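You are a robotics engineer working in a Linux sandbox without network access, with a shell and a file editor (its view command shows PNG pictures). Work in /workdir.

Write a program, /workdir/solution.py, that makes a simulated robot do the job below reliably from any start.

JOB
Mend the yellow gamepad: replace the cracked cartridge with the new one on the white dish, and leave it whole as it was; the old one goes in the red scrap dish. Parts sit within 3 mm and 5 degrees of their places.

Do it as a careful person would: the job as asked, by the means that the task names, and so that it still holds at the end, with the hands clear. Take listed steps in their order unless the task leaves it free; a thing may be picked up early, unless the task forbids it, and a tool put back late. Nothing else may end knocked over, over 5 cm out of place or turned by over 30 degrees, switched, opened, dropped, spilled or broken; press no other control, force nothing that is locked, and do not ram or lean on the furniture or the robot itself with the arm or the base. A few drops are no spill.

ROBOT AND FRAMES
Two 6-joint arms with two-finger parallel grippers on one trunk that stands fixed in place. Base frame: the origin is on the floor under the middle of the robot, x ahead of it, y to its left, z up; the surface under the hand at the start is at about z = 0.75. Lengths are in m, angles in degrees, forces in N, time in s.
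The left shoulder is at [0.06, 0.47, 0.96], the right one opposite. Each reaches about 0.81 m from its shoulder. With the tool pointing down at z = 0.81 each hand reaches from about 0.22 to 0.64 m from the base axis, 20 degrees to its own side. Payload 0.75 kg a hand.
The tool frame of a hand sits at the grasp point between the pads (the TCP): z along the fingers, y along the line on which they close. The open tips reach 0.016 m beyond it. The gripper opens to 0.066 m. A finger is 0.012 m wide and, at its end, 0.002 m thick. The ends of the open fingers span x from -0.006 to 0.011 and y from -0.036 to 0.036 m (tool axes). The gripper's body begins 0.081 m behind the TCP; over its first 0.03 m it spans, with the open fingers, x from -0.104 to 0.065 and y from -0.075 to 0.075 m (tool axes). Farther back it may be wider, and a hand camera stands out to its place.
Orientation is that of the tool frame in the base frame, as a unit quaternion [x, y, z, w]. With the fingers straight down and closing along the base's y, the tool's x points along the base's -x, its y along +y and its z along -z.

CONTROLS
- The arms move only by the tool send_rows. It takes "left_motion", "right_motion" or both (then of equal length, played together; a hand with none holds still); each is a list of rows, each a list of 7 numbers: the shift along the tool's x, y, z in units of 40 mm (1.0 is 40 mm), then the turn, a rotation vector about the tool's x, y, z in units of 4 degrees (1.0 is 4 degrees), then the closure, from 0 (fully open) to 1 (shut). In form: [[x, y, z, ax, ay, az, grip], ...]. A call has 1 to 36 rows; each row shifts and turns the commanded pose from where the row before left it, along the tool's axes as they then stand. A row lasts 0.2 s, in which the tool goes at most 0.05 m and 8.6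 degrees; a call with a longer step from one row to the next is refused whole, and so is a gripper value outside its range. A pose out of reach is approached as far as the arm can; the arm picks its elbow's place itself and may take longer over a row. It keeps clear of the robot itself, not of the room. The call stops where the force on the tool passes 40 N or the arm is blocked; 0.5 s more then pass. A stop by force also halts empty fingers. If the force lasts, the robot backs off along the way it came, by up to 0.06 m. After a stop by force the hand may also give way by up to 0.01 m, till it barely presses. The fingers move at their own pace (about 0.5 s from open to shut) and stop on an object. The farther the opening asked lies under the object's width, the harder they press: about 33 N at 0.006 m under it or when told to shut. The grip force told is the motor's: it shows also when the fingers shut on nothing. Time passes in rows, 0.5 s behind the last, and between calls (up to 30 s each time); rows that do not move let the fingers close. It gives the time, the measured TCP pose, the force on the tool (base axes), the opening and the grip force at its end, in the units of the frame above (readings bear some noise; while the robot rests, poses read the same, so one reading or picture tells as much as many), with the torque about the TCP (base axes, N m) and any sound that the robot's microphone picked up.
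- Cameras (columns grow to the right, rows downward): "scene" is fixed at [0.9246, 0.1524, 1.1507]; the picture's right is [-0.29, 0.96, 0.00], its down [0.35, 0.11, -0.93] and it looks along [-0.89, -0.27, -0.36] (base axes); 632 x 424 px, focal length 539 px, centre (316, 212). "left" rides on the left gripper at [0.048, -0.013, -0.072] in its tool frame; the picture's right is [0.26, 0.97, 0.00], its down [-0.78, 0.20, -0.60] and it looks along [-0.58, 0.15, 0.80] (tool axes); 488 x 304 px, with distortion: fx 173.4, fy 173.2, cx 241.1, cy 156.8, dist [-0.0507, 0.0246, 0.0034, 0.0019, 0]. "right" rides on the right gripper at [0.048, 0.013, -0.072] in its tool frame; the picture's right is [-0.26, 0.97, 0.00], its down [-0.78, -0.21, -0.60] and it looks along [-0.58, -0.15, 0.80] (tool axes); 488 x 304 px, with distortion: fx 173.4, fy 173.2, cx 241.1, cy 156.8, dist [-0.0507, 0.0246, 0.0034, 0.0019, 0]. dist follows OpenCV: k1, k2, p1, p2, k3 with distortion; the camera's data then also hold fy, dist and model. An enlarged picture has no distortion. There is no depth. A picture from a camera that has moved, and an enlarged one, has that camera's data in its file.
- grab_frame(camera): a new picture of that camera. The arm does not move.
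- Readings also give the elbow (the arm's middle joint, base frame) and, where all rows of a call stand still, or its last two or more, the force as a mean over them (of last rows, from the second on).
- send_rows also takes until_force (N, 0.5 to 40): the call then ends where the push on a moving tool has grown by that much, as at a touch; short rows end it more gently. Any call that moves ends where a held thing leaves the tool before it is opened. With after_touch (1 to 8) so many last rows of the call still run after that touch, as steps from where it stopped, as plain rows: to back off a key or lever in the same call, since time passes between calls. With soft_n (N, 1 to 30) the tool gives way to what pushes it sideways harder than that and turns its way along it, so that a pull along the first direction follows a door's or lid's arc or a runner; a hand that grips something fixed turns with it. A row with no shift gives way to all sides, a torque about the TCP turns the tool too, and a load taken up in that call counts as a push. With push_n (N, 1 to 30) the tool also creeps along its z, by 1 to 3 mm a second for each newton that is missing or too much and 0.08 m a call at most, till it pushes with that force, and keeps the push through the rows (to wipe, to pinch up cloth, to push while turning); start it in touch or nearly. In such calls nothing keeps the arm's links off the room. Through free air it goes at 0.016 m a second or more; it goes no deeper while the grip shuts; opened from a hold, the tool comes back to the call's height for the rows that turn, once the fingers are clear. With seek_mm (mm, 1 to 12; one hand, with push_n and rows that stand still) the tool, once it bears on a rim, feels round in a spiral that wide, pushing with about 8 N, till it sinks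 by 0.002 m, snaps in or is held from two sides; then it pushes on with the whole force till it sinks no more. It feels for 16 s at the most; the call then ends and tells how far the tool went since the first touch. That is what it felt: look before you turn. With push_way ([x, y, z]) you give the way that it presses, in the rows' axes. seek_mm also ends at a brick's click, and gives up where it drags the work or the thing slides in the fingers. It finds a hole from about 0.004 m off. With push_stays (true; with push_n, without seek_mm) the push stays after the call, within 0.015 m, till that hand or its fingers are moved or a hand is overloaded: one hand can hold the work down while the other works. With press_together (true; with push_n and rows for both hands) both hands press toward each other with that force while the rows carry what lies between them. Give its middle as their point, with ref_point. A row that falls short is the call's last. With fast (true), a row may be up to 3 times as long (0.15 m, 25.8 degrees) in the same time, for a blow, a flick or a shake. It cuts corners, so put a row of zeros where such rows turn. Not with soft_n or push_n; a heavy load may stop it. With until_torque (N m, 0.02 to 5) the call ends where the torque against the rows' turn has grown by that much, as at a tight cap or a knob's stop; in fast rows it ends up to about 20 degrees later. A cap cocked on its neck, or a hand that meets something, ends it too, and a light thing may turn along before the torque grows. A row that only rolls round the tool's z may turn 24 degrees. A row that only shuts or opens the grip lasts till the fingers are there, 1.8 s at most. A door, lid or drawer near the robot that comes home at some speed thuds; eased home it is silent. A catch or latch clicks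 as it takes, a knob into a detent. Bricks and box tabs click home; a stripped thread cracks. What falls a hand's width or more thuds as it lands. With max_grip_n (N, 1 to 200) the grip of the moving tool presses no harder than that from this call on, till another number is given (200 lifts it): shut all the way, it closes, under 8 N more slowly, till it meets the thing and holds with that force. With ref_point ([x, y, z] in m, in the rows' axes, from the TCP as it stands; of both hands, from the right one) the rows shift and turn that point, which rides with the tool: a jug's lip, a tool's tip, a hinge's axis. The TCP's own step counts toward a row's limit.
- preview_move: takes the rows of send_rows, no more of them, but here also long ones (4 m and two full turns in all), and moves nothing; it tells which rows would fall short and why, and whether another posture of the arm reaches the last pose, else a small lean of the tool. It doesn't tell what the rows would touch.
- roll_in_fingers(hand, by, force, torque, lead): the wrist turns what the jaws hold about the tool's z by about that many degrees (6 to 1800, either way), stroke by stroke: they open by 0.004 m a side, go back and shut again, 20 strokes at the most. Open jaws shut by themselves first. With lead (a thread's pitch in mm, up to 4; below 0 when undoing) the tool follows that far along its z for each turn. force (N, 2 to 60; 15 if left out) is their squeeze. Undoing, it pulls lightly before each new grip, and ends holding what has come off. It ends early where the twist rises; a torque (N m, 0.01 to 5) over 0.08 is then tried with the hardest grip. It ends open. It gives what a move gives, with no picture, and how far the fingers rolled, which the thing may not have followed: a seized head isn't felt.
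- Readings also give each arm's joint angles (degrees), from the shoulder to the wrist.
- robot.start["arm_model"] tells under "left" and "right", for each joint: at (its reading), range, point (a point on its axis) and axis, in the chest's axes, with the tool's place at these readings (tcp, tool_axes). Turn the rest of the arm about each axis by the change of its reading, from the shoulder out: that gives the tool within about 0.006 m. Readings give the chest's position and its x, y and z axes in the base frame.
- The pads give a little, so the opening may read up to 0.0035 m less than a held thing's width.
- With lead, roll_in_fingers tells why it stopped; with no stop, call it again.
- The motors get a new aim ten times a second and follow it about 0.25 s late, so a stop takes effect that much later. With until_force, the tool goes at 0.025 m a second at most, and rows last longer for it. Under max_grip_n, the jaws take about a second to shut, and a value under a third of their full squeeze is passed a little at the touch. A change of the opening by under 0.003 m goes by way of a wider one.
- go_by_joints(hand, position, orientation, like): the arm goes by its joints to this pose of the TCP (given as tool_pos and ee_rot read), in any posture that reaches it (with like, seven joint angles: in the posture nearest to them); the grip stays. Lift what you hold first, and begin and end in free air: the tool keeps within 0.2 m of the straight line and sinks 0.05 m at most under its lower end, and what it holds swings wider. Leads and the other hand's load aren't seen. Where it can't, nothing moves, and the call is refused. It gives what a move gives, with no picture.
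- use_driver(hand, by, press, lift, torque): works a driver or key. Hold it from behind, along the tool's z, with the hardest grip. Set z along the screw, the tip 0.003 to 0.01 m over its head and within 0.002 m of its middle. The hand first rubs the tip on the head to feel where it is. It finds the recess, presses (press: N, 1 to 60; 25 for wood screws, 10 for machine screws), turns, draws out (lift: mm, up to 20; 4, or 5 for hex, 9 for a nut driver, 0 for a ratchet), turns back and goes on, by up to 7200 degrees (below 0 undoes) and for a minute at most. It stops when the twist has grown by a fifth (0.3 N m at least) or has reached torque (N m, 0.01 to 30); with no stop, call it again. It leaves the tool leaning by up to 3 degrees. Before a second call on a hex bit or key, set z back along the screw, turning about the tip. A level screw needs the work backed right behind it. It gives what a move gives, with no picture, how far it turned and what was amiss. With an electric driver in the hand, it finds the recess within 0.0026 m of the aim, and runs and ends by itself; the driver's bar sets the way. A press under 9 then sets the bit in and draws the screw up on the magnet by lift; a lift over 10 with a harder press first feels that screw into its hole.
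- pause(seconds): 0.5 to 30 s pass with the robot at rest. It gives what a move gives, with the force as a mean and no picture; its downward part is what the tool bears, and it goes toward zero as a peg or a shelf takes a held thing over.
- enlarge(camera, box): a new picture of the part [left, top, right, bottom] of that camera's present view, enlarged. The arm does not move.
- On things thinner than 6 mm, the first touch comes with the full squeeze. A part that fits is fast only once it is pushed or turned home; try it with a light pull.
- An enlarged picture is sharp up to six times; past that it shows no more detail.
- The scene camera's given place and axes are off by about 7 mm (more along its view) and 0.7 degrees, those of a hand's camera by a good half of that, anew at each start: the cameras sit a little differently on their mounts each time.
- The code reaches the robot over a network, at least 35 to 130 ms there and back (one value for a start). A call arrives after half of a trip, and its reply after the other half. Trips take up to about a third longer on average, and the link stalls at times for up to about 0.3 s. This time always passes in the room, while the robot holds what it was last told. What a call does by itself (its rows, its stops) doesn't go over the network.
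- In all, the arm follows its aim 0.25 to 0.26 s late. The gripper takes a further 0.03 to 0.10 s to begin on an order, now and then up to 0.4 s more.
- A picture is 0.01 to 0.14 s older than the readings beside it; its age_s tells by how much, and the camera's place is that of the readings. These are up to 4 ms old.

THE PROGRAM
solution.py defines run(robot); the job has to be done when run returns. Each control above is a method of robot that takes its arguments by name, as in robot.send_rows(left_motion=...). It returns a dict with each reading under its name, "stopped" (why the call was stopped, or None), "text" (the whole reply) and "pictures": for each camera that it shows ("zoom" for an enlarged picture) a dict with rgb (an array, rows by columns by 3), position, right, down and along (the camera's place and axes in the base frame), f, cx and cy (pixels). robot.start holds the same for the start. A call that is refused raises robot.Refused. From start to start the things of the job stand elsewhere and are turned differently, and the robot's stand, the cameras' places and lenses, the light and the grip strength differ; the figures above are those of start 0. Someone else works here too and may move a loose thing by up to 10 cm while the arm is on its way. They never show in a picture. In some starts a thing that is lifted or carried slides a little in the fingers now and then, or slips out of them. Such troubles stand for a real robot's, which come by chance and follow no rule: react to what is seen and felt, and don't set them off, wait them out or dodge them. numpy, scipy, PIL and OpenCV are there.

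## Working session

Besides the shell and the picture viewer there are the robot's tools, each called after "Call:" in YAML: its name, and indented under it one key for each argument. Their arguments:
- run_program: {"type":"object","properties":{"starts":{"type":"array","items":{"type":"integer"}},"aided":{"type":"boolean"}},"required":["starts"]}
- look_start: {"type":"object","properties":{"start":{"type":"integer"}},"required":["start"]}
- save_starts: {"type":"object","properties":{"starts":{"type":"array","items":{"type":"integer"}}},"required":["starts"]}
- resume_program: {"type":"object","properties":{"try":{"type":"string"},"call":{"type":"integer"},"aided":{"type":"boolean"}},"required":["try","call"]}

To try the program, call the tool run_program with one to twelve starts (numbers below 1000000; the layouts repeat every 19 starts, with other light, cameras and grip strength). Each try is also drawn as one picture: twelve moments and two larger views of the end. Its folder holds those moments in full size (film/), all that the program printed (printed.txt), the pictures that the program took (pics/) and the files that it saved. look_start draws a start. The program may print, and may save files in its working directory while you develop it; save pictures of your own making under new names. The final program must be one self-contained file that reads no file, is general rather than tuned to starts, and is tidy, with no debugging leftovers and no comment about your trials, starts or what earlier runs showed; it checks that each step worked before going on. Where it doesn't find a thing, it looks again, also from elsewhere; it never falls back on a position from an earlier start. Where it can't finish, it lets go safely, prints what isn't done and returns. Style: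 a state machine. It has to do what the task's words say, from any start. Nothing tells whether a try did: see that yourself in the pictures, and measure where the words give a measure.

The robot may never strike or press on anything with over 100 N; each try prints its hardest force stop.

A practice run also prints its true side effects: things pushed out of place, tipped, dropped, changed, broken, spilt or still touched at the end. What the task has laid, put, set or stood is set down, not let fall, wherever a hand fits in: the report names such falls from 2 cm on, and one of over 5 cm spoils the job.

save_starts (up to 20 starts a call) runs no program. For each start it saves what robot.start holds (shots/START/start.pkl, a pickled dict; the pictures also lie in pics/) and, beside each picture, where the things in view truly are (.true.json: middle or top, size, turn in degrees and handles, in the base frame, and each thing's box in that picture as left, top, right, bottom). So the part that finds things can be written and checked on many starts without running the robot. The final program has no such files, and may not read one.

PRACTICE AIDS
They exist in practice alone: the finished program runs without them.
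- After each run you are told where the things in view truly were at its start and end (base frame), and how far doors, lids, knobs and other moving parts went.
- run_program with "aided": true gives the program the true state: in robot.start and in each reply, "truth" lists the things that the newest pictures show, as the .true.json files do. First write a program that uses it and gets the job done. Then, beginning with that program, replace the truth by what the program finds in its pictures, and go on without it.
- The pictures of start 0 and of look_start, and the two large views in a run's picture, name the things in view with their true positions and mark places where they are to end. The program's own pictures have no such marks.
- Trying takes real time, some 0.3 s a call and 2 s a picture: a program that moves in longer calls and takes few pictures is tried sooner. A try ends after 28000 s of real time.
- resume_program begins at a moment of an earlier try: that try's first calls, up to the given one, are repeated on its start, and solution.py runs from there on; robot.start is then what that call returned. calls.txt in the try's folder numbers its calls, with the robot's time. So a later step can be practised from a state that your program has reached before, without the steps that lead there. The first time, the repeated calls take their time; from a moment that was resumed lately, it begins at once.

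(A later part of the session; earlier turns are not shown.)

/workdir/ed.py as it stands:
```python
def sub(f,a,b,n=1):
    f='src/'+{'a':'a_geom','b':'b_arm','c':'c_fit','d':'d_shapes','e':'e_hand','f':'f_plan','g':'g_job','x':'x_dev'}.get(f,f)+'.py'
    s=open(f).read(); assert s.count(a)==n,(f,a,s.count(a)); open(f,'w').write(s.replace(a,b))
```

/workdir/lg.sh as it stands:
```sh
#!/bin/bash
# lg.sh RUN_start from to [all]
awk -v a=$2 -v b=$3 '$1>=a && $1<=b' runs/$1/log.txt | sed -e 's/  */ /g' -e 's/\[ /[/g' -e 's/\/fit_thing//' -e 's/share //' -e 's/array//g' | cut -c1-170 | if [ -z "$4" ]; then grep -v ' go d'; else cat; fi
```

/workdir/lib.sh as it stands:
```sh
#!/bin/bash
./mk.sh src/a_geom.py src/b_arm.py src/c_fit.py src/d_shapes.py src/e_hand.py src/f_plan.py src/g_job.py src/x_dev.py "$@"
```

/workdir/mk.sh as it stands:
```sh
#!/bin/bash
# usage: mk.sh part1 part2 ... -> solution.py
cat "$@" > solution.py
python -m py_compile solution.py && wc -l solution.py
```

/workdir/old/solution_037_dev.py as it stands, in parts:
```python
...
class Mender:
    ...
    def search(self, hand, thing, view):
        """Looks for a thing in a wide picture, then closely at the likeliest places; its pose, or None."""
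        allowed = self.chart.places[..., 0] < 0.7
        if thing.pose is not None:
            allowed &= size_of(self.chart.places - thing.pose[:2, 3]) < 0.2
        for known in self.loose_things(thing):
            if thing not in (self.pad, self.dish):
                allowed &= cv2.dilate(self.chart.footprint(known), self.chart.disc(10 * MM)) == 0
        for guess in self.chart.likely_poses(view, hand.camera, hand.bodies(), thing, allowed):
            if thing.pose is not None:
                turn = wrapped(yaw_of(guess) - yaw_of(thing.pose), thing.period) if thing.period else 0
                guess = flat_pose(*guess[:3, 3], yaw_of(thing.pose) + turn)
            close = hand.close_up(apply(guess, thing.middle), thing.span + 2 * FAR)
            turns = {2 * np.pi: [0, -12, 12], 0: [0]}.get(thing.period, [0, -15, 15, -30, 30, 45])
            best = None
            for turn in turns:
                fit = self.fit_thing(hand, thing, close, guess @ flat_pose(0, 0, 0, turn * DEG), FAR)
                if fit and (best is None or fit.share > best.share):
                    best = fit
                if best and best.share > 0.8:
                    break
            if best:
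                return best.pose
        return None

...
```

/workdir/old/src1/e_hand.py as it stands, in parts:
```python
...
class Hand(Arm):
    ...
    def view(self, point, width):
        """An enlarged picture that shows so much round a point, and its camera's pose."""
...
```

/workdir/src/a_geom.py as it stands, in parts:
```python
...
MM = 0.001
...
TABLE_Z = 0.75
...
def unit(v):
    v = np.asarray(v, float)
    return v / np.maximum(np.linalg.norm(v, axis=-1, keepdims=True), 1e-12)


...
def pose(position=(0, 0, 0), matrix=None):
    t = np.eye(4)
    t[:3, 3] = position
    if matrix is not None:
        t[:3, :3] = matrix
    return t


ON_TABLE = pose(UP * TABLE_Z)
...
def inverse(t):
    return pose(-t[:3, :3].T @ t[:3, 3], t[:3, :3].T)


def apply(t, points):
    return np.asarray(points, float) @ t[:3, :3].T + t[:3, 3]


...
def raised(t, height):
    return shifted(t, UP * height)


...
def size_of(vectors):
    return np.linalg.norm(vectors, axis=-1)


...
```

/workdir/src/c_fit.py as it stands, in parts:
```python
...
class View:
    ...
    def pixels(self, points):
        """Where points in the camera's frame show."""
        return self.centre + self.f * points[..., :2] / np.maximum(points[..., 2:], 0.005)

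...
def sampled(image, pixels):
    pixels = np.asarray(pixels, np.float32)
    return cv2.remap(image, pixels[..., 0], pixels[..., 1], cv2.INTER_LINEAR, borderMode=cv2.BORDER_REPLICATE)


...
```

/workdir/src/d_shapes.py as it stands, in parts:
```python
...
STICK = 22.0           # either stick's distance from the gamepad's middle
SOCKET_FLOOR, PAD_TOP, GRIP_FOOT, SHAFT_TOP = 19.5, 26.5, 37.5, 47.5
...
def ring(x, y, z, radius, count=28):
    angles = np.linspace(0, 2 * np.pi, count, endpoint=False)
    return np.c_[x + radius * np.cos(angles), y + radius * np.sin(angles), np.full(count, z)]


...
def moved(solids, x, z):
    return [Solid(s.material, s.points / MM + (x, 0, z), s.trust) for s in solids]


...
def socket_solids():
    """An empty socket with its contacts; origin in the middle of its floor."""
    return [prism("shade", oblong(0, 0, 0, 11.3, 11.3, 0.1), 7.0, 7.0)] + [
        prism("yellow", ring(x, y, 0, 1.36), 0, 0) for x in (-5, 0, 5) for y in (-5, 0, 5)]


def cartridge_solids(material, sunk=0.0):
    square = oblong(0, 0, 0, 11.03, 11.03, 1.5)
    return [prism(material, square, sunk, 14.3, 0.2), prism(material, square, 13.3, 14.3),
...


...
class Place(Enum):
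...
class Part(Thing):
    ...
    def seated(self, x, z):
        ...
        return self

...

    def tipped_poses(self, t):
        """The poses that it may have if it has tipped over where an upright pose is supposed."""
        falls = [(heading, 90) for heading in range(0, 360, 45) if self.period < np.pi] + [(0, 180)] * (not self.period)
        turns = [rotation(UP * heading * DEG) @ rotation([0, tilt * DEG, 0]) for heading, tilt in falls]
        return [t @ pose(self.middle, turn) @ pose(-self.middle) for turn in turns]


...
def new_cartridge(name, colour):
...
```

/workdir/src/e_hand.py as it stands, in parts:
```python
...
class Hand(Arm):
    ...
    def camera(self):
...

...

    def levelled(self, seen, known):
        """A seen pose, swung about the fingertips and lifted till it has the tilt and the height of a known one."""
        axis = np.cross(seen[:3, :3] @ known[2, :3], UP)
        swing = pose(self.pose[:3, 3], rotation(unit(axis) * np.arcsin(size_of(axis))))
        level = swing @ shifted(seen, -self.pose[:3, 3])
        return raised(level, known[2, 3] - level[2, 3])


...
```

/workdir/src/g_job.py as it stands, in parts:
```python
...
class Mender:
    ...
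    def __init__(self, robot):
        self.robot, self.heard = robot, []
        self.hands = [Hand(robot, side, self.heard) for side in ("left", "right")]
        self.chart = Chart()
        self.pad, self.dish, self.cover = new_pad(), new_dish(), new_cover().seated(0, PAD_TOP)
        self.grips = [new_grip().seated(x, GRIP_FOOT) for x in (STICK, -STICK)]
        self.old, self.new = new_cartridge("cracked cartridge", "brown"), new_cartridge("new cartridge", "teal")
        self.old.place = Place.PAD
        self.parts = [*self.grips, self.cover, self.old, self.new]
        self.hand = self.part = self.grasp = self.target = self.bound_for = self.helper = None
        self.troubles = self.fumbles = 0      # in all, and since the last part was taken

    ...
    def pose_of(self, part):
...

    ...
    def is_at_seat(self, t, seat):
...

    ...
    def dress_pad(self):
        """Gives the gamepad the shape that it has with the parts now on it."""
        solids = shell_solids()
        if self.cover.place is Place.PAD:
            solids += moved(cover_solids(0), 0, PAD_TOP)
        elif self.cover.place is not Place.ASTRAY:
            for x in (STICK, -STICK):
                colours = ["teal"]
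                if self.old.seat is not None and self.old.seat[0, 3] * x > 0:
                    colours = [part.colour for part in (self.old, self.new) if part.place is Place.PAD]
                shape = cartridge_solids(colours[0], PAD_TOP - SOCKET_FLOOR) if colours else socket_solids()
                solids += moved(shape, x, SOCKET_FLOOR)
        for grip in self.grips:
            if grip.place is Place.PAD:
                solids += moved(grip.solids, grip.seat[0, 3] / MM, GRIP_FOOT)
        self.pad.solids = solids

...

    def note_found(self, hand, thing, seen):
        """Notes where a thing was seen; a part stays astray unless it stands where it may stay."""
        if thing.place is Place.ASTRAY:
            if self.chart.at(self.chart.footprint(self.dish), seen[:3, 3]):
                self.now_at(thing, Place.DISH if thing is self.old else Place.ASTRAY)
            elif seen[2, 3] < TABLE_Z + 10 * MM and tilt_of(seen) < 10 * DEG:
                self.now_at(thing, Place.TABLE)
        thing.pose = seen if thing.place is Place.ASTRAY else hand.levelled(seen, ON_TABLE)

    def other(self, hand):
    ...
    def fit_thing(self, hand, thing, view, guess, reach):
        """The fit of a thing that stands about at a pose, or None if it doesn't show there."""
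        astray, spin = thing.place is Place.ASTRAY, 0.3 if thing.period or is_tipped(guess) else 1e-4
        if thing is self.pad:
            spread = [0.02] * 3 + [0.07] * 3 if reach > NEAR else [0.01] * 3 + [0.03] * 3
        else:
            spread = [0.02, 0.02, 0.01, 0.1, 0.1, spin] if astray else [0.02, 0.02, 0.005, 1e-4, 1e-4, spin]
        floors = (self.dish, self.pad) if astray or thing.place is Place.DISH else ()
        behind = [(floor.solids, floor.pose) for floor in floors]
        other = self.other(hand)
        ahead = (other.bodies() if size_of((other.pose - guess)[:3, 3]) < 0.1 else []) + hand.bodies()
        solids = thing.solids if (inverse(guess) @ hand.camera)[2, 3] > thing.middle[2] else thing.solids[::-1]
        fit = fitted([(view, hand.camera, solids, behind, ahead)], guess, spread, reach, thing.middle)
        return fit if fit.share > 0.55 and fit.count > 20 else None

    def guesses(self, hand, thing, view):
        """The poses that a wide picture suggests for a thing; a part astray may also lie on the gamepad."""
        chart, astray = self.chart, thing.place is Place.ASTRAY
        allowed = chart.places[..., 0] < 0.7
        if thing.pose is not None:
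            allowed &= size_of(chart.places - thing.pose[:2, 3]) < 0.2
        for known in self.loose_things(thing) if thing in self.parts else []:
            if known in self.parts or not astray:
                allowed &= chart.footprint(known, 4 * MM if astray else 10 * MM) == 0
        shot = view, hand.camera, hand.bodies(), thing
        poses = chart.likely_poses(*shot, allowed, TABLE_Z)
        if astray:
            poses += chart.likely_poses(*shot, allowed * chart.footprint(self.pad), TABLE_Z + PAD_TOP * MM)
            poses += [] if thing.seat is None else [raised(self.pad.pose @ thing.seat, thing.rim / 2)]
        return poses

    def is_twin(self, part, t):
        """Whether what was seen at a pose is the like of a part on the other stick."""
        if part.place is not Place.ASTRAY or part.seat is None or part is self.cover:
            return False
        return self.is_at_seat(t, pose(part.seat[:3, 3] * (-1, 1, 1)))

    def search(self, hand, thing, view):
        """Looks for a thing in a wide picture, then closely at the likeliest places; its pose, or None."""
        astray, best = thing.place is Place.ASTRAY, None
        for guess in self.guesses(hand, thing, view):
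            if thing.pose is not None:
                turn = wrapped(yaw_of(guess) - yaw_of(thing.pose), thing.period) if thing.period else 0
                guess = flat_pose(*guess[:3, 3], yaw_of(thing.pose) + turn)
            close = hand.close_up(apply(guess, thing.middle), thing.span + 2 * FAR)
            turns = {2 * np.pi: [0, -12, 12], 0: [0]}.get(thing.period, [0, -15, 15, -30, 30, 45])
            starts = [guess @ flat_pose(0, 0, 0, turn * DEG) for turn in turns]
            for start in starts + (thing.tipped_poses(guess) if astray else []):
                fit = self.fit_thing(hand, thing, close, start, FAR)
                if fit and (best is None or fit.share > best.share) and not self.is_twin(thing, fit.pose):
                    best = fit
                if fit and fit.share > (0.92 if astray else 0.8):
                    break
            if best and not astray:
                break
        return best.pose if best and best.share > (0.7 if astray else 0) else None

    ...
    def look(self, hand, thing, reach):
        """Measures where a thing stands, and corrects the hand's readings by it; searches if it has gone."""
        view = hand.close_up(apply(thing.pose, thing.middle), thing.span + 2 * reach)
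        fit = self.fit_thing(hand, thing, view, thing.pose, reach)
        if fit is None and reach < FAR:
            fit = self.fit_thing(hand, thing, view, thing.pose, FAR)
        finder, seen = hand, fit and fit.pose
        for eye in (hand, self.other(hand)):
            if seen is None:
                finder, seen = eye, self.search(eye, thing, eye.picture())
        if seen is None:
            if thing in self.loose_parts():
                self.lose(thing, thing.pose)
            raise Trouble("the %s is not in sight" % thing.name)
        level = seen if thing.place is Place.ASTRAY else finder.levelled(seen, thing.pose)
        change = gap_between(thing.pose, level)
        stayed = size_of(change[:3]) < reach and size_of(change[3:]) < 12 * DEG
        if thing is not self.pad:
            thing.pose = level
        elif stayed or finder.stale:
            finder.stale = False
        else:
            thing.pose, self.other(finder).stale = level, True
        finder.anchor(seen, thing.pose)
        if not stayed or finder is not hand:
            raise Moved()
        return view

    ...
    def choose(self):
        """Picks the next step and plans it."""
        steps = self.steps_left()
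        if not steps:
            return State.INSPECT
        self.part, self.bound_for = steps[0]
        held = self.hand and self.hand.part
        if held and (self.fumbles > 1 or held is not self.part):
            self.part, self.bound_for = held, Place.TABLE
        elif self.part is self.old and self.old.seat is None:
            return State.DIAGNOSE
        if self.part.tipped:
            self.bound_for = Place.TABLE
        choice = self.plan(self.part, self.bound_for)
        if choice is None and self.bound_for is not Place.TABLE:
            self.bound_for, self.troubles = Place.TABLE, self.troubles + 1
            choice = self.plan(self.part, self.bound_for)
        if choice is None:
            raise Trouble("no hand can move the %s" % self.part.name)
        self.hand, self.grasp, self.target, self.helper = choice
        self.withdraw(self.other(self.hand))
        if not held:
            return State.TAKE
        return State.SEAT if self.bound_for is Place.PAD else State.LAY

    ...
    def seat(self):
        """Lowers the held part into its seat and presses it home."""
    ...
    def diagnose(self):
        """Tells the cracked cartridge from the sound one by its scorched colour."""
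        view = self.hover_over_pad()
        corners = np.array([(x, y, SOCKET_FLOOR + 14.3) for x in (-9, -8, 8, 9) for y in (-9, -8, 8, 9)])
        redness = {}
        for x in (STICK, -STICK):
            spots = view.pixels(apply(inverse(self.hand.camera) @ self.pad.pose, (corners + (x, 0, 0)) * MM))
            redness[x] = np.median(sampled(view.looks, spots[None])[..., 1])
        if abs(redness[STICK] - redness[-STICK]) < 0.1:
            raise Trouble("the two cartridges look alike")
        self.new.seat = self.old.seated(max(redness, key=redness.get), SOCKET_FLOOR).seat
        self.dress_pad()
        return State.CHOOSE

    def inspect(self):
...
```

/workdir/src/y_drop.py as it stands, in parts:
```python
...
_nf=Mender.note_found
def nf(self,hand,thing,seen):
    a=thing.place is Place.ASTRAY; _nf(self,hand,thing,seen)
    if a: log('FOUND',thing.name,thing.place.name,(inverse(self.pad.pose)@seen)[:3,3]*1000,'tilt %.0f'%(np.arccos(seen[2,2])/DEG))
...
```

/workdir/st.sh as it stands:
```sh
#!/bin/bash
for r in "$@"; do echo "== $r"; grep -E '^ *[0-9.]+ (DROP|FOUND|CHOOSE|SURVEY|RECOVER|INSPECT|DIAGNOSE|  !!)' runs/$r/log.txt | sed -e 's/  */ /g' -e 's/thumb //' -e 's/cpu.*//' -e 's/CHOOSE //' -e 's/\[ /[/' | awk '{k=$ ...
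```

```bash
cd /workdir && cat > e3.py <<'E'
from ed import sub
sub('d','''    def tipped_poses(self, t):''','''    def belied_by(self, view, t):
        """Whether a picture shows a grip the other way up than this pose (camera frame, z up): its foot has a hole."""

    def tipped_poses(self, t):''') if 0 else None
sub('e','''    def levelled(self, seen, known):''','''    def mistakes_end(self, view, t):
        """Whether a picture shows a grip the other way up than at this pose; only its foot has a hole."""
        on_head = t[2, 2] < 0
        spots = np.array([ring(0, 0, 0 if on_head else 16.8, radius) for radius in (1, 5)]) * MM
        middle, face = np.median(sampled(view.looks, view.pixels(apply(inverse(self.camera) @ t, spots)))[..., 0], 1)
        return abs(t[2, 2]) > 0.8 and on_head != (middle < face - 0.5)

    def levelled(self, seen, known):''')
sub('g','''        self.old, self.new = new_cartridge("cracked cartridge", "brown"), new_cartridge("new cartridge", "teal")
        self.old.place = Place.PAD
        self.parts = [*self.grips, self.cover, self.old, self.new]
''','''        self.old = new_cartridge("cracked cartridge", "brown").seated(STICK, SOCKET_FLOOR)
        self.sound = new_cartridge("sound cartridge", "teal").seated(-STICK, SOCKET_FLOOR)
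        self.new = new_cartridge("new cartridge", "teal")
        self.new.seat, self.diagnosed = self.old.seat, False
        self.parts = [*self.grips, self.cover, self.old, self.sound, self.new]
''')
sub('g','''            for x in (STICK, -STICK):
                colours = ["teal"]
                if self.old.seat is not None and self.old.seat[0, 3] * x > 0:
                    colours = [part.colour for part in (self.old, self.new) if part.place is Place.PAD]
                shape = cartridge_solids(colours[0], PAD_TOP - SOCKET_FLOOR) if colours else socket_solids()
                solids += moved(shape, x, SOCKET_FLOOR)
''','''            cartridges = [part for part in (self.old, self.sound, self.new) if part.place is Place.PAD]
            for part in cartridges:
                shape = cartridge_solids(part.colour if self.diagnosed else "teal", PAD_TOP - SOCKET_FLOOR)
                solids += moved(shape, part.seat[0, 3] / MM, SOCKET_FLOOR)
            if len(cartridges) < 2:
                solids += moved(socket_solids(), self.old.seat[0, 3] / MM, SOCKET_FLOOR)
''')
sub('g','''        thing.pose = seen if thing.place is Place.ASTRAY else hand.levelled(seen, ON_TABLE)
''','''        thing.pose = self.resting(hand, thing, seen, ON_TABLE)
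''')
sub('g','''    def note_found(self, hand, thing, seen):''','''    def resting(self, hand, thing, seen, known):
        """A seen pose put right: level like a known one, or for a part astray, on the table if it is nearly so."""
        if thing.place is not Place.ASTRAY:
            return hand.levelled(seen, known)
        drop = apply(seen, thing.corners)[:, 2].min() - TABLE_Z
        return raised(seen, -drop) if abs(drop) < 15 * MM else seen

    def note_found(self, hand, thing, seen):''')
sub('g','''        level = seen if thing.place is Place.ASTRAY else finder.levelled(seen, thing.pose)
''','''        level = self.resting(finder, thing, seen, thing.pose)
''')
sub('g','''        return fit if fit.share > 0.55 and fit.count > 20 else None
''','''        if fit.share < 0.55 or fit.count <= 20 or self.is_twin(hand, thing, fit.pose):
            return None
        return None if thing in self.grips and hand.mistakes_end(view, fit.pose) else fit
''')
sub('g','''    def is_twin(self, part, t):
        """Whether what was seen at a pose is the like of a part on the other stick."""
        if part.place is not Place.ASTRAY or part.seat is None or part is self.cover:
            return False
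        return self.is_at_seat(t, pose(part.seat[:3, 3] * (-1, 1, 1)))
''','''    def is_twin(self, hand, thing, t):
        """Whether what was seen at a pose lies in one line of sight with another part that looks the same."""
        eye = hand.camera[:3, 3]
        twins = [part for part in self.parts if part is not thing and part.colour == thing.colour]
        spots = [apply(self.pose_of(part), part.middle) for part in twins if part.place in (Place.PAD, Place.TABLE)]
        return any(size_of(np.cross(unit(apply(t, thing.middle) - eye), spot - eye)) < 12 * MM for spot in spots)
''')
sub('g','''                if fit and (best is None or fit.share > best.share) and not self.is_twin(thing, fit.pose):
''','''                if fit and (best is None or fit.share > best.share):
''')
sub('g','''            allowed &= size_of(chart.places - thing.pose[:2, 3]) < 0.2
''','''            allowed &= size_of(chart.places - thing.pose[:2, 3]) < 0.2 + 0.04 * self.fumbles
''')
sub('g','''            poses += [] if thing.seat is None else [raised(self.pad.pose @ thing.seat, thing.rim / 2)]
''','''            poses.append(raised(self.pad.pose @ thing.seat, thing.rim / 2))
        elif thing in self.grips:
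            poses.sort(key=lambda t: size_of((t - thing.pose)[:2, 3]))
''')
sub('g','''        elif self.part is self.old and self.old.seat is None:''','''        elif self.part is self.old and not self.diagnosed:''')
sub('g','''        self.new.seat = self.old.seated(max(redness, key=redness.get), SOCKET_FLOOR).seat
''','''        self.new.seat = self.old.seated(max(redness, key=redness.get), SOCKET_FLOOR).seat
        self.sound.seated(min(redness, key=redness.get), SOCKET_FLOOR)
        self.diagnosed = True
''')
E
python e3.py && ./lib.sh src/y_drop.py && sed -i 's/^def nf(self,hand,thing,seen):/def nf(self,hand,thing,seen):/' src/y_drop.py
```

```text
1830 solution.py
```

Call:
run_program:
  starts: [203,205,206,207]

```text
start 203: the program ran to its end; ended at 792 s after 649 calls; force stops 0; side effects: none; picture: runs/046_start203/film.png
truly, at the start (base frame, m): yellow gamepad middle [0.326, -0.07, 0.765], turned -87.0 degrees; cartridge middle [0.41, -0.101, 0.764], turned -95.0 degrees; stick cover middle [0.332, -0.07, 0.781], turned -87.0 degrees; thumb grip middle [0.331, -0.048, 0.796], turned -87.0 degrees; thumb grip middle [0.333, -0.092, 0.796], turned -87.0 degrees; red scrap dish top [0.465, -0.028, 0.754], turned -90.0 degrees; white dish middle [0.448, -0.188, 0.754], turned -90.0 degrees; service card middle [0.519, -0.225, 0.79], turned -90.0 degrees; red scrap dish middle [0.465, -0.028, 0.758], turned -90.0 degrees; iron's power key middle [0.578, -0.334, 0.772], slid to -0.0 (shut 0.0, open 0.002); cordless soldering iron middle [0.578, -0.333, 0.762], turned -90.0 degrees; kitchen scale tare button middle [0.574, -0.135, 0.769], slid to -0.0 (shut 0.0, open 0.002); soldering tray middle [0.615, -0.34, 0.757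], turned -90.0 degrees
truly, at the end (base frame, m): yellow gamepad middle [0.322, -0.079, 0.765], turned -85.0 degrees; cartridge middle [0.326, -0.057, 0.783], turned -85.0 degrees; stick cover middle [0.328, -0.079, 0.781], turned -86.0 degrees; thumb grip middle [0.329, -0.101, 0.796], turned -64.0 degrees; thumb grip middle [0.326, -0.057, 0.796], turned -128.0 degrees; cracked cartridge middle [0.469, -0.026, 0.768], turned -105.0 degrees; red scrap dish top [0.465, -0.028, 0.754], turned -90.0 degrees; service card middle [0.524, -0.226, 0.79], turned -94.0 degrees; white dish middle [0.448, -0.188, 0.754], turned -90.0 degrees; iron's power key middle [0.578, -0.334, 0.772], slid to -0.0 (shut 0.0, open 0.002); cordless soldering iron middle [0.578, -0.333, 0.762], turned -90.0 degrees; soldering tray middle [0.615, -0.34, 0.757], turned -90.0 degrees; kitchen scale tare button middle [0.574, -0.135, 0.769], slid to -0.0 (shut 0.0, open 0.002); green circuit board middle [0.642, -0.39, 0.756], turned -90.0 degrees; red scrap dish middle [0.465, -0.028, 0.758], turned -90.0 degrees
truly, parts that move: iron's power key slides from 0 (shut) to 2 (open) mm: -0 at the start, -0 to -0 on the way, -0 at the end; kitchen scale tare button slides from 0 (shut) to 2 (open) mm: -0 at the start, -0 to -0 on the way, -0 at the end
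drop thumb grip 148 [ 8.4 12.9 59.2]
Trouble in LAY: dropped
Trouble in TAKE: the thumb grip is not in sight
drop new cartridge 405 [30.6 62.  59.8]
Trouble in SEAT: dropped
drop thumb grip 542 [157.8  28.8  43.5]
Trouble in SEAT: dropped
drop thumb grip 650 [ 38.1 130.5  44.5]
Trouble in SEAT: dropped
t 791.5 cpu 133 fits 1162

start 205: the program ran to its end; ended at 1372 s after 1077 calls; force stops 0; side effects: none; picture: runs/046_start205/film.png
truly, at the start (base frame, m): yellow gamepad middle [0.277, 0.034, 0.765], turned -113.0 degrees; cartridge middle [0.445, 0.041, 0.764], turned 55.0 degrees; stick cover middle [0.282, 0.032, 0.781], turned -113.0 degrees; thumb grip middle [0.291, 0.053, 0.796], turned -113.0 degrees; thumb grip middle [0.274, 0.012, 0.796], turned -113.0 degrees; red scrap dish top [0.415, 0.122, 0.754], turned -90.0 degrees; white dish middle [0.398, -0.038, 0.754], turned -90.0 degrees; service card middle [0.469, -0.075, 0.79], turned -90.0 degrees; kitchen scale tare button middle [0.524, 0.015, 0.769], slid to -0.0 (shut 0.0, open 0.002); cordless soldering iron middle [0.528, -0.183, 0.762], turned -90.0 degrees; iron's power key middle [0.528, -0.184, 0.772], slid to -0.0 (shut 0.0, open 0.002); red scrap dish middle [0.415, 0.122, 0.758], turned -90.0 degrees; soldering tray middle [0.565, -0.19, 0.757], turned -90.0 degrees; kitchen scale middle [0.61, 0.07, 0.759], turned -90.0 degrees; green circuit board middle [0.592, -0.24, 0.756], turned -90.0 degrees; solder reel middle [0.679, -0.128, 0.762], turned -130.0 degrees
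truly, at the end (base frame, m): yellow gamepad middle [0.276, 0.041, 0.765], turned -114.0 degrees; cartridge middle [0.29, 0.059, 0.783], turned -114.0 degrees; cartridge middle [0.272, 0.019, 0.783], turned 66.0 degrees; stick cover middle [0.281, 0.039, 0.781], turned -114.0 degrees; thumb grip middle [0.327, -0.061, 0.76], turned -171.0 degrees; thumb grip middle [0.327, 0.135, 0.758], turned -113.0 degrees; cracked cartridge middle [0.417, 0.119, 0.768], turned -180.0 degrees; red scrap dish top [0.415, 0.122, 0.754], turned -90.0 degrees; iron's power key middle [0.528, -0.184, 0.772], slid to -0.0 (shut 0.0, open 0.002); cordless soldering iron middle [0.528, -0.183, 0.762], turned -90.0 degrees; red scrap dish middle [0.415, 0.122, 0.758], turned -90.0 degrees; green circuit board middle [0.592, -0.24, 0.756], turned -90.0 degrees; soldering tray middle [0.565, -0.19, 0.757], turned -90.0 degrees; service card middle [0.469, -0.075, 0.79], turned -90.0 degrees; white dish middle [0.398, -0.038, 0.754], turned -90.0 degrees; blue circuit board middle [0.685, -0.21, 0.753], turned -90.0 degrees
truly, parts that move: kitchen scale tare button slides from 0 (shut) to 2 (open) mm: -0 at the start, -0 to -0 on the way, -0 at the end; iron's power key slides from 0 (shut) to 2 (open) mm: -0 at the start, -0 to -0 on the way, -0 at the end; thumb stick turns from 0 (shut) to 20 (open) degrees: -0 at the start, -0 to -0 on the way, -0 at the end; ribbon cable turns from 0 (shut) to 50 (open) degrees: 0.1 at the start, 0.1 to 0.1 on the way, 0.1 at the end; ribbon loop turns from 0 (shut) to 50 (open) degrees: -0 at the start, -0 to -0 on the way, -0 at the end
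drop thumb grip 92 [-140.6   22.4   37.7]
Trouble in LAY: dropped
drop thumb grip 237 [ 4.  15.6 61.2]
Trouble in LAY: dropped
drop cover 424 [127.7  49.3  31.4]
Trouble in LAY: dropped
drop cracked cartridge 475 [-61.6  45.4  62.2]
Trouble in LAY: dropped
Not done: thumb grip to the pad; thumb grip to the pad.
t 1372.2 cpu 216 fits 1823

start 206: the program ran to its end; ended at 888 s after 740 calls; force stops 0; side effects: none; picture: runs/046_start206/film.png
truly, at the start (base frame, m): yellow gamepad middle [0.319, -0.144, 0.765], turned -95.0 degrees; cartridge middle [0.469, -0.059, 0.764], turned -163.0 degrees; stick cover middle [0.325, -0.145, 0.781], turned -95.0 degrees; thumb grip middle [0.327, -0.123, 0.796], turned -95.0 degrees; thumb grip middle [0.323, -0.167, 0.796], turned -95.0 degrees; red scrap dish top [0.356, 0.028, 0.754], turned -105.0 degrees; red scrap dish middle [0.356, 0.028, 0.758], turned -105.0 degrees; white dish middle [0.448, -0.138, 0.754], turned -90.0 degrees; service card middle [0.519, -0.175, 0.79], turned -90.0 degrees; cordless soldering iron middle [0.578, -0.283, 0.762], turned -90.0 degrees; kitchen scale tare button middle [0.574, -0.085, 0.769], slid to -0.0 (shut 0.0, open 0.002); soldering tray middle [0.615, -0.29, 0.757], turned -90.0 degrees; green circuit board middle [0.642, -0.34, 0.756], turned -90.0 degrees; kitchen scale middle [0.66, -0.03, 0.759], turned -90.0 degrees; blue circuit board middle [0.735, -0.31, 0.753], turned -90.0 degrees; solder reel middle [0.729, -0.228, 0.762], turned -130.0 degrees
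truly, at the end (base frame, m): yellow gamepad middle [0.312, -0.148, 0.765], turned -94.0 degrees; cartridge middle [0.319, -0.126, 0.783], turned -94.0 degrees; stick cover middle [0.318, -0.148, 0.781], turned -94.0 degrees; thumb grip middle [0.316, -0.17, 0.796], turned 91.0 degrees; thumb grip middle [0.32, -0.126, 0.796], turned 118.0 degrees; cracked cartridge middle [0.355, 0.031, 0.768], turned -90.0 degrees; red scrap dish top [0.356, 0.028, 0.754], turned -105.0 degrees; service card middle [0.519, -0.175, 0.79], turned -90.0 degrees; white dish middle [0.448, -0.138, 0.754], turned -90.0 degrees; cordless soldering iron middle [0.578, -0.283, 0.762], turned -90.0 degrees; soldering tray middle [0.615, -0.29, 0.757], turned -90.0 degrees; green circuit board middle [0.642, -0.34, 0.756], turned -90.0 degrees; kitchen scale tare button middle [0.574, -0.085, 0.769], slid to -0.0 (shut 0.0, open 0.002); red scrap dish middle [0.356, 0.028, 0.758], turned -105.0 degrees
truly, parts that move: kitchen scale tare button slides from 0 (shut) to 2 (open) mm: -0 at the start, -0 to -0 on the way, -0 at the end; iron's power key slides from 0 (shut) to 2 (open) mm: -0 at the start, -0 to -0 on the way, -0 at the end
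drop thumb grip 88 [87.3 39.7 68.3]
Trouble in LAY: dropped
drop thumb grip 166 [107.3  41.9  52. ]
Trouble in LAY: dropped
drop cover 411 [142.4 153.3  95.4]
Trouble in LAY: dropped
drop thumb grip 614 [22.1 -1.3 60.5]
Trouble in SEAT: dropped
Trouble in TAKE: the thumb grip is not in sight
t 887.9 cpu 162 fits 1254

start 207: the program ran to its end; ended at 1511 s after 1263 calls; force stops 0; side effects: gp grip r on the floor; picture: runs/046_start207/film.png
truly, at the start (base frame, m): yellow gamepad middle [0.335, -0.058, 0.765], turned -95.0 degrees; cartridge middle [0.331, -0.179, 0.764], turned 116.0 degrees; stick cover middle [0.34, -0.059, 0.781], turned -95.0 degrees; thumb grip middle [0.342, -0.037, 0.796], turned -95.0 degrees; thumb grip middle [0.338, -0.081, 0.796], turned -95.0 degrees; red scrap dish top [0.453, -0.053, 0.754], turned -153.0 degrees; red scrap dish middle [0.453, -0.053, 0.758], turned -153.0 degrees; white dish middle [0.448, -0.188, 0.754], turned -90.0 degrees; service card middle [0.519, -0.225, 0.79], turned -90.0 degrees; kitchen scale tare button middle [0.574, -0.135, 0.769], slid to -0.0 (shut 0.0, open 0.002); kitchen scale middle [0.66, -0.08, 0.759], turned -90.0 degrees; iron's power key middle [0.578, -0.334, 0.772], slid to -0.0 (shut 0.0, open 0.002); cordless soldering iron middle [0.578, -0.333, 0.762], turned -90.0 degrees; soldering tray middle [0.615, -0.34, 0.757], turned -90.0 degrees
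truly, at the end (base frame, m): yellow gamepad middle [0.335, -0.058, 0.765], turned -95.0 degrees; cartridge middle [0.331, -0.179, 0.764], turned 116.0 degrees; stick cover middle [0.341, -0.058, 0.782], turned -95.0 degrees; thumb grip middle [0.343, -0.037, 0.796], turned -95.0 degrees; cracked cartridge middle [0.338, -0.08, 0.783], turned -95.0 degrees; red scrap dish top [0.453, -0.053, 0.754], turned -153.0 degrees; service card middle [0.519, -0.225, 0.79], turned -90.0 degrees; white dish middle [0.448, -0.188, 0.754], turned -90.0 degrees; iron's power key middle [0.578, -0.334, 0.772], slid to -0.0 (shut 0.0, open 0.002); cordless soldering iron middle [0.578, -0.333, 0.762], turned -90.0 degrees; soldering tray middle [0.615, -0.34, 0.757], turned -90.0 degrees; kitchen scale tare button middle [0.574, -0.135, 0.769], slid to -0.0 (shut 0.0, open 0.002); red scrap dish middle [0.453, -0.053, 0.758], turned -153.0 degrees; green circuit board middle [0.642, -0.39, 0.756], turned -90.0 degrees
truly, parts that move: kitchen scale tare button slides from 0 (shut) to 2 (open) mm: -0 at the start, -0 to -0 on the way, -0 at the end; iron's power key slides from 0 (shut) to 2 (open) mm: -0 at the start, -0 to -0 on the way, -0 at the end; cure key slides from 0 (shut) to 2 (open) mm: -0 at the start, -0 to -0 on the way, -0 at the end
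drop thumb grip 86 [-71.2 120.8  44.6]
Trouble in LAY: dropped
Trouble in SURVEY: the thumb grip is nowhere to be seen
Trouble in SURVEY: the thumb grip is nowhere to be seen
Trouble in SURVEY: the thumb grip is nowhere to be seen
Trouble in SURVEY: the thumb grip is nowhere to be seen
Trouble in SURVEY: the thumb grip is nowhere to be seen
Trouble in SURVEY: the thumb grip is nowhere to be seen
Trouble in SURVEY: the thumb grip is nowhere to be seen
Trouble in SURVEY: the thumb grip is nowhere to be seen
Trouble in SURVEY: the thumb grip is nowhere to be seen
Trouble in SURVEY: the thumb grip is nowhere to be seen
Trouble in SURVEY: the thumb grip is nowhere to be seen
Not done: thumb grip to the table; thumb grip to the table; cover to the table; cracked cartridge to the dish; new cartridge to the pad.
t 1510.8 cpu 750 fits 8066
```

```bash
cd /workdir && ./mk.sh src/[a-g]_*.py && N=70 ./st.sh 046_start203 046_start205 046_start206 046_start207 | grep -vE 'RECOVER|SURVEY|Trouble dropped'
```

```text
1728 solution.py
== 046_start203
 41.4 grip TABLE right turn 180 lean 20 to [470. -110. 750.] -116 helper 
 148.2 DROP grip at 0.12 in pad frame [8.4 12.9 59.2]
 156.1 FOUND grip ASTRAY [6.3 13.5 40. ] tilt 86
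 178.8 grip TABLE right turn 179 lean -65 to [310. -310. 753.7] -94 
 182.7 !! Trouble the grip is not in sight
 224.6 FOUND grip ASTRAY [10.2 12.1 34.2] tilt 0
 238.2 grip TABLE right turn -45 lean 10 to [390. -310. 750.] -79 
 274.9 cover TABLE right turn 180 lean 20 to [330. -230. 750.] -86 helper 
 335.3 DIAGNOSE cracked cartridge right
 339.2 cracked cartridge DISH right turn 180 lean 20 to [462.9 -26.2 754. ] -104 
 372.4 new cartridge PAD right turn 0 lean 20 to [331.9 -92.1 769.5] 3 
 405.0 DROP new cartridge at 0.15 in pad frame [30.6 62. 59.8]
 421.8 FOUND new cartridge TABLE [36.3 63.2 -1.6] tilt 1
 447.3 new cartridge PAD right turn 180 lean 10 to [333.2 -92.2 769.5] 4 
 488.9 cover PAD right turn 180 lean 10 to [331.5 -70.3 776.5] -85 
 520.9 grip PAD right turn 29 lean 20 to [333.2 -92.2 787.5] -85 
 542.0 DROP grip at 0.29 in pad frame [157.8 28.8 43.5]
 557.2 FOUND grip TABLE [159.4 28.2 -1.8] tilt 1
 596.9 grip PAD right turn 90 lean 20 to [334.2 -92.3 787.5] -85 
 650.3 DROP grip at 0.09 in pad frame [38.1 130.5 44.5]
 714.1 FOUND grip TABLE [35.8 130.9 -0.6] tilt 0
 727.5 grip PAD right turn 59 lean 20 to [328.4 -51.4 787.5] -86 
 770.9 INSPECT grip right
== 046_start205
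 42.3 grip TABLE left turn 0 lean 28 to [330. 150. 750.] -112 helper 
 92.1 DROP grip at 0.49 in pad frame [-140.6 22.4 37.7]
 173.2 FOUND grip TABLE [-138.8 -0.9 -11.1] tilt 3
 192.2 grip TABLE left turn 0 lean 20 to [270. -110. 750.] -111 helper 
 236.8 DROP grip at 0.24 in pad frame [4. 15.6 61.2]
 282.3 FOUND grip ASTRAY [90.4 65.4 5.3] tilt 92
 294.6 grip TABLE right turn -179 lean -72 to [350. -130. 754.8] 98 
 301.6 !! Moved 
 321.2 grip TABLE left turn 59 lean 20 to [370. 50. 750.] -64 
 363.0 cover TABLE left turn 0 lean 20 to [270. -110. 750.] -111 helper 
 423.8 DROP cover at 0.71 in pad frame [127.7 49.3 31.4]
 435.0 FOUND cover TABLE [129.7 53.4 -0. ] tilt 1
 449.6 DIAGNOSE cracked cartridge left
 458.6 cracked cartridge DISH left turn 0 lean 28 to [418. 123.2 754. ] -119 
 475.4 DROP cracked cartridge at 0.51 in pad frame [-61.6 45.4 62.2]
 545.1 FOUND cracked cartridge TABLE [-82.6 121.5 -4.9] tilt 1
 560.6 cracked cartridge DISH left turn 90 lean 10 to [415.7 124.6 754. ] -179 
 591.4 new cartridge PAD left turn -90 lean 28 to [275.8 14.9 769.5] -22 
 620.2 cover PAD left turn 0 lean 20 to [284.4 35.2 776.5] -112 
 660.7 grip PAD right turn 90 lean 20 to [275.8 14.9 787.5] -112 
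 672.0 !! Moved 
 686.1 grip PAD left turn 0 lean 35 to [275.8 14.9 787.5] -112 
 690.3 !! Moved 
 690.3 grip PAD left turn 74 lean 19 to [275.8 14.9 787.5] -112 
 706.6 !! Moved 
 706.6 grip PAD left turn 74 lean 19 to [275.8 14.9 787.5] -112 
 709.7 !! Moved 
 709.7 grip PAD left turn 105 lean 20 to [275.8 14.9 787.5] -112 
 713.7 !! Moved 
 730.3 grip PAD right turn 105 lean 20 to [275.8 14.9 787.5] -112 
 742.4 !! Moved 
 757.3 grip PAD left turn 0 lean 28 to [275.8 14.9 787.5] -112 
 761.6 !! Moved 
 761.6 grip PAD left turn 90 lean 20 to [275.8 14.9 787.5] -112 
 777.1 !! Moved 
 777.1 grip PAD left turn 90 lean 20 to [275.8 14.9 787.5] -112 
 780.4 !! Moved 
 797.9 grip PAD right turn 90 lean 10 to [275.8 14.9 787.5] -112 
 809.9 !! Moved 
 824.7 grip PAD left turn -15 lean 20 to [275.8 14.9 787.5] -112 
 829.0 !! Moved 
 836.3 grip PAD right turn 105 lean 20 to [275.8 14.9 787.5] -112 
 848.2 !! Moved 
 863.2 grip PAD left turn 0 lean 28 to [275.8 14.9 787.5] -112 
 867.4 !! Moved 
 874.4 grip PAD right turn 90 lean 20 to [275.8 14.9 787.5] -112 
 885.6 !! Moved 
 900.0 grip PAD left turn 0 lean 35 to [275.8 14.9 787.5] -112 
 904.2 !! Moved 
 911.2 grip PAD right turn -90 lean 10 to [275.8 14.9 787.5] -112 
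 916.2 !! Moved 
 923.6 grip PAD left turn -15 lean 28 to [275.8 14.9 787.5] -112 
 928.0 !! Moved 
 928.0 grip PAD left turn 105 lean 20 to [275.8 14.9 787.5] -112 
 942.2 !! Moved 
 942.2 grip PAD left turn 74 lean 19 to [275.8 14.9 787.5] -112 
 946.2 !! Moved 
== 046_start206
 40.5 grip TABLE right turn 180 lean 20 to [350. -270. 750.] -94 helper 
 88.1 DROP grip at 0.40 in pad frame [87.3 39.7 68.3]
 94.8 FOUND grip TABLE [87.7 38.8 0.2] tilt 1
 118.6 grip TABLE right turn 180 lean 35 to [330. -290. 750.] -93 helper 
 165.9 DROP grip at 0.59 in pad frame [107.3 41.9 52. ]
 174.0 FOUND grip ASTRAY [175.5 45.1 19.4] tilt 179
 199.1 grip TABLE right turn 175 lean -19 to [450. -330. 766.4] 77 
 210.4 !! Moved 
 210.4 grip TABLE right turn 29 lean 35 to [330. -370. 750.] 84 
 222.7 !! Moved 
 222.7 grip TABLE right turn -3 lean 37 to [410. -50. 765.9] -43 
 281.0 FOUND grip ASTRAY [197.8 112.2 8.3] tilt 92
 300.8 grip TABLE right turn -179 lean -56 to [430. -230. 754.7] -89 
 342.6 FOUND grip TABLE [187.6 31.4 -0.4] tilt 1
 364.6 cover TABLE right turn 180 lean 20 to [430. -270. 750.] -93 helper 
 410.6 DROP cover at 0.88 in pad frame [142.4 153.3 95.4]
 433.1 FOUND cover TABLE [136.7 156.5 0.4] tilt 1
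 433.1 DIAGNOSE cracked cartridge right
 458.1 cracked cartridge DISH right turn 180 lean 10 to [353.7 21.1 754. ] -88 
 501.7 new cartridge PAD right turn 0 lean 20 to [324.5 -164.1 769.5] -3 
 548.2 cover PAD right turn 180 lean 20 to [325.8 -142.2 776.5] -93 
 597.3 grip PAD right turn -135 lean 20 to [324.5 -164.1 787.5] -93 
 614.2 DROP grip at 0.94 in pad frame [22.1 -1.3 60.5]
 623.0 FOUND grip ASTRAY [169.1 2.2 7.3] tilt 91
 644.8 grip TABLE right turn 0 lean 56 to [410. -50. 754.6] 114 
 650.9 !! Moved 
 650.9 grip TABLE right turn 0 lean 61 to [330. -270. 754.4] 157 
 659.8 !! Moved 
 659.8 grip TABLE right turn 2 lean 79 to [330. -270. 757.1] 140 
 663.5 !! Moved 
 663.5 grip TABLE right turn 0 lean 69 to [330. -270. 754.4] 129 
 666.6 !! Moved 
 666.6 grip TABLE right turn -179 lean -67 to [370. -270. 752.3] 120 
 674.4 !! Moved 
 674.4 grip PAD right turn -150 lean 28 to [324.1 -165.8 787.5] -93 
 722.0 !! Trouble the grip is not in sight
 731.3 FOUND grip ASTRAY [165.9 6.6 7.2] tilt 91
 755.9 grip TABLE right turn 0 lean 56 to [430. -30. 754.6] 114 
 762.0 !! Moved 
 762.0 grip TABLE right turn 0 lean 58 to [350. -270. 753.9] 145 
 811.7 FOUND grip TABLE [152.7 18.2 -1. ] tilt 0
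 837.0 grip PAD right turn 29 lean 20 to [325.5 -125.7 787.5] -94 
 874.0 INSPECT grip right
== 046_start207
 40.6 grip TABLE left turn 0 lean 35 to [530. 10. 750.] -65 helper 
 86.2 DROP grip at 0.54 in pad frame [-71.2 120.8 44.6]
 212.5 !! Trouble the grip is nowhere to be seen
 337.2 !! Trouble the grip is nowhere to be seen
 463.3 !! Trouble the grip is nowhere to be seen
 590.4 !! Trouble the grip is nowhere to be seen
 731.8 !! Trouble the grip is nowhere to be seen
 866.0 !! Trouble the grip is nowhere to be seen
 994.6 !! Trouble the grip is nowhere to be seen
1123.3 !! Trouble the grip is nowhere to be seen
1247.8 !! Trouble the grip is nowhere to be seen
1371.0 !! Trouble the grip is nowhere to be seen
1493.2 !! Trouble the grip is nowhere to be seen
```

```bash
cd /workdir && ./lg.sh 046_start205 294 363 | grep -vE 'search [a-z]* 0\.[0-5]' | cut -c1-130 | head -40; echo ....; ./lg.sh 046_start205 660 714 | grep -vE 'search [a-z]* 0\.[0-5]' | cut -c1-130 | head -50
```

```text
 294.6 CHOOSE thumb grip TABLE right turn -179 lean -72 to [350. -130. 754.8] 98 cpu 0.4
 294.6 TAKE thumb grip right
 301.6 fit#887 take/look black 1.00 n 67 [12.4 8. -4.6 -0.4 1.1 -1.1]
 301.6 likely thumb grip [([492., -160., 0.]), ([348., 135., 0.]), ([280., 25., 0.])]
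 301.6 likely thumb grip [([283., 10., 0.]), ([295., 50., 0.]), ([300., -27., 0.])]
 301.6 fit#898 look/search black 1.00 n 73 [4. 22.7 -10.5 -0.8 3.7 0. ]
 301.6 !! Moved 
 321.2 CHOOSE thumb grip TABLE left turn 59 lean 20 to [370. 50. 750.] -64 cpu 2.3
 321.2 TAKE thumb grip left
 335.2 fit#949 take/look black 0.65 n 36 [9.2 9.6 5.5 -0. 1.3 -0. ]
 337.1 fit#950 take/look black 1.00 n 69 [-0.2 -2.1 -11.1 2.1 -5.7 0. ]
 340.8 fit#951 take/look black 1.00 n 85 [1. 2. -0.3 0.5 -0.7 -0. ]
 347.7 l GO d [0. 0. 12.] err [1.6 -0.9 -0.5] F [1.8 -1.6 -0.6] gap 18.0 w29
 347.7 fit#952 g/take/look_at_held black 0.98 n 58 [-1. 0.3 0.3 -0.1 0.1 -0. ]
 347.7 CHOOSE thumb grip TABLE left turn 59 lean 19 to [330. 150. 750.] -64 cpu 0.2
 347.7 LAY thumb grip left
 350.4 ZONE False seen 1.00 light [-65.3 -39.4 -6.3] pink [-7. -4.1 -1.2]
 352.5 fit#953 g/lay/look_at_held black 1.00 n 60 [-0.1 0.1 0.2 -0.1 0.2 -0. ]
 356.2 l GO d [0.7 0.2 -6.3] err [0.5 0.1 -0. ] F [-0.5 0.5 -0.8] gap 18.0 w28
 357.6 l GO d [-0.5 -0.1 -3. ] err [1.4 -2.4 0.8] F [0.7 -1.9 -0.2] gap 18.0 w28
 359.1 l GO d [-1.4 2.4 -3.8] err [1.9 -2.3 3.3] F [-0.7 2.5 4.6] gap 18.0 w28
 363.0 l GO d [0. 0. 40.] err [-0.6 0.4 -2. ] F [-0.6 1.7 -0.5] gap 33.0 w33
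 363.0 fit#954 lay/look black 0.99 n 70 [-0.2 0.3 1.4 0. 0. 0. ]
 363.0 CHOOSE cover TABLE left turn 0 lean 20 to [270. -110. 750.] -111 helper cpu 0.1
 363.0 TAKE cover left
....
 660.7 CHOOSE thumb grip PAD right turn 90 lean 20 to [275.8 14.9 787.5] -112 cpu 0.2
 660.7 TAKE thumb grip right
 672.0 fit#1582 take/look black 0.20 n 10 [-6.5 -4.1 -2.8 0. -0. 0. ]
 672.0 likely thumb grip [([322., -62., 0.]), ([232., 80., 0.]), ([225., 40., 0.])]
 672.0 likely thumb grip [([330., -110., 0.]), ([335., 105., 0.]), ([488., -83., 0.])]
 672.0 fit#1588 look/search black 0.95 n 35 [-2.6 0.4 5.3 0. -0. -0. ]
 672.0 !! Moved 
 686.1 CHOOSE thumb grip PAD left turn 0 lean 35 to [275.8 14.9 787.5] -112 cpu 0.2
 686.1 TAKE thumb grip left
 690.3 fit#1589 take/look black 0.98 n 55 [-0.3 21.7 -0.4 -0. 0. 0. ]
 690.3 likely thumb grip [([235., 152., 0.]), ([348., 247., 0.]), ([328., -3., 0.])]
 690.3 likely thumb grip [([338., -50., 0.]), ([258., 62., 0.]), ([162., 202., 0.])]
 690.3 fit#1594 look/search black 0.69 n 27 [-1.9 1.8 0.3 -0. 0. -0. ]
 690.3 !! Moved 
 690.3 CHOOSE thumb grip PAD left turn 74 lean 19 to [275.8 14.9 787.5] -112 cpu 0.1
 690.3 TAKE thumb grip left
 706.6 fit#1595 take/look black 0.11 n 6 [-5.1 -10.8 -6.7 -0. 0. -0. ]
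 706.6 likely thumb grip [([332., -57., 0.]), ([242., 62., 0.]), ([240., 30., 0.])]
 706.6 likely thumb grip [([335., -50., 0.]), ([510., -103., 0.]), ([235., 60., 0.])]
 706.6 fit#1599 look/search black 0.72 n 28 [0.2 2.2 -0. -0. 0. -0. ]
 706.6 !! Moved 
 706.6 CHOOSE thumb grip PAD left turn 74 lean 19 to [275.8 14.9 787.5] -112 cpu 0.1
 706.6 TAKE thumb grip left
 709.7 fit#1600 take/look black 0.12 n 6 [-4.7 -11.3 -6.9 -0. 0. -0. ]
 709.7 likely thumb grip [([335., -57., 0.]), ([200., 0., 0.]), ([242., 65., 0.])]
 709.7 likely thumb grip [([335., -50., 0.]), ([510., -103., 0.]), ([235., 60., 0.])]
 709.7 fit#1604 look/search black 0.69 n 27 [0.3 2.1 0.3 -0. 0. -0. ]
 709.7 !! Moved 
 709.7 CHOOSE thumb grip PAD left turn 105 lean 20 to [275.8 14.9 787.5] -112 cpu 0.1
 709.7 TAKE thumb grip left
 713.7 fit#1605 take/look black 0.22 n 12 [-5. -9.1 -1.6 -0. 0. -0. ]
 713.7 likely thumb grip [([332., -55., 0.]), ([223., -35., 0.]), ([170., -85., 0.])]
 713.7 likely thumb grip [([335., -50., 0.]), ([510., -103., 0.]), ([210., -165., 0.])]
 713.7 fit#1609 look/search black 0.69 n 27 [0.2 2.1 0.1 -0. 0. -0. ]
 713.7 !! Moved 
```

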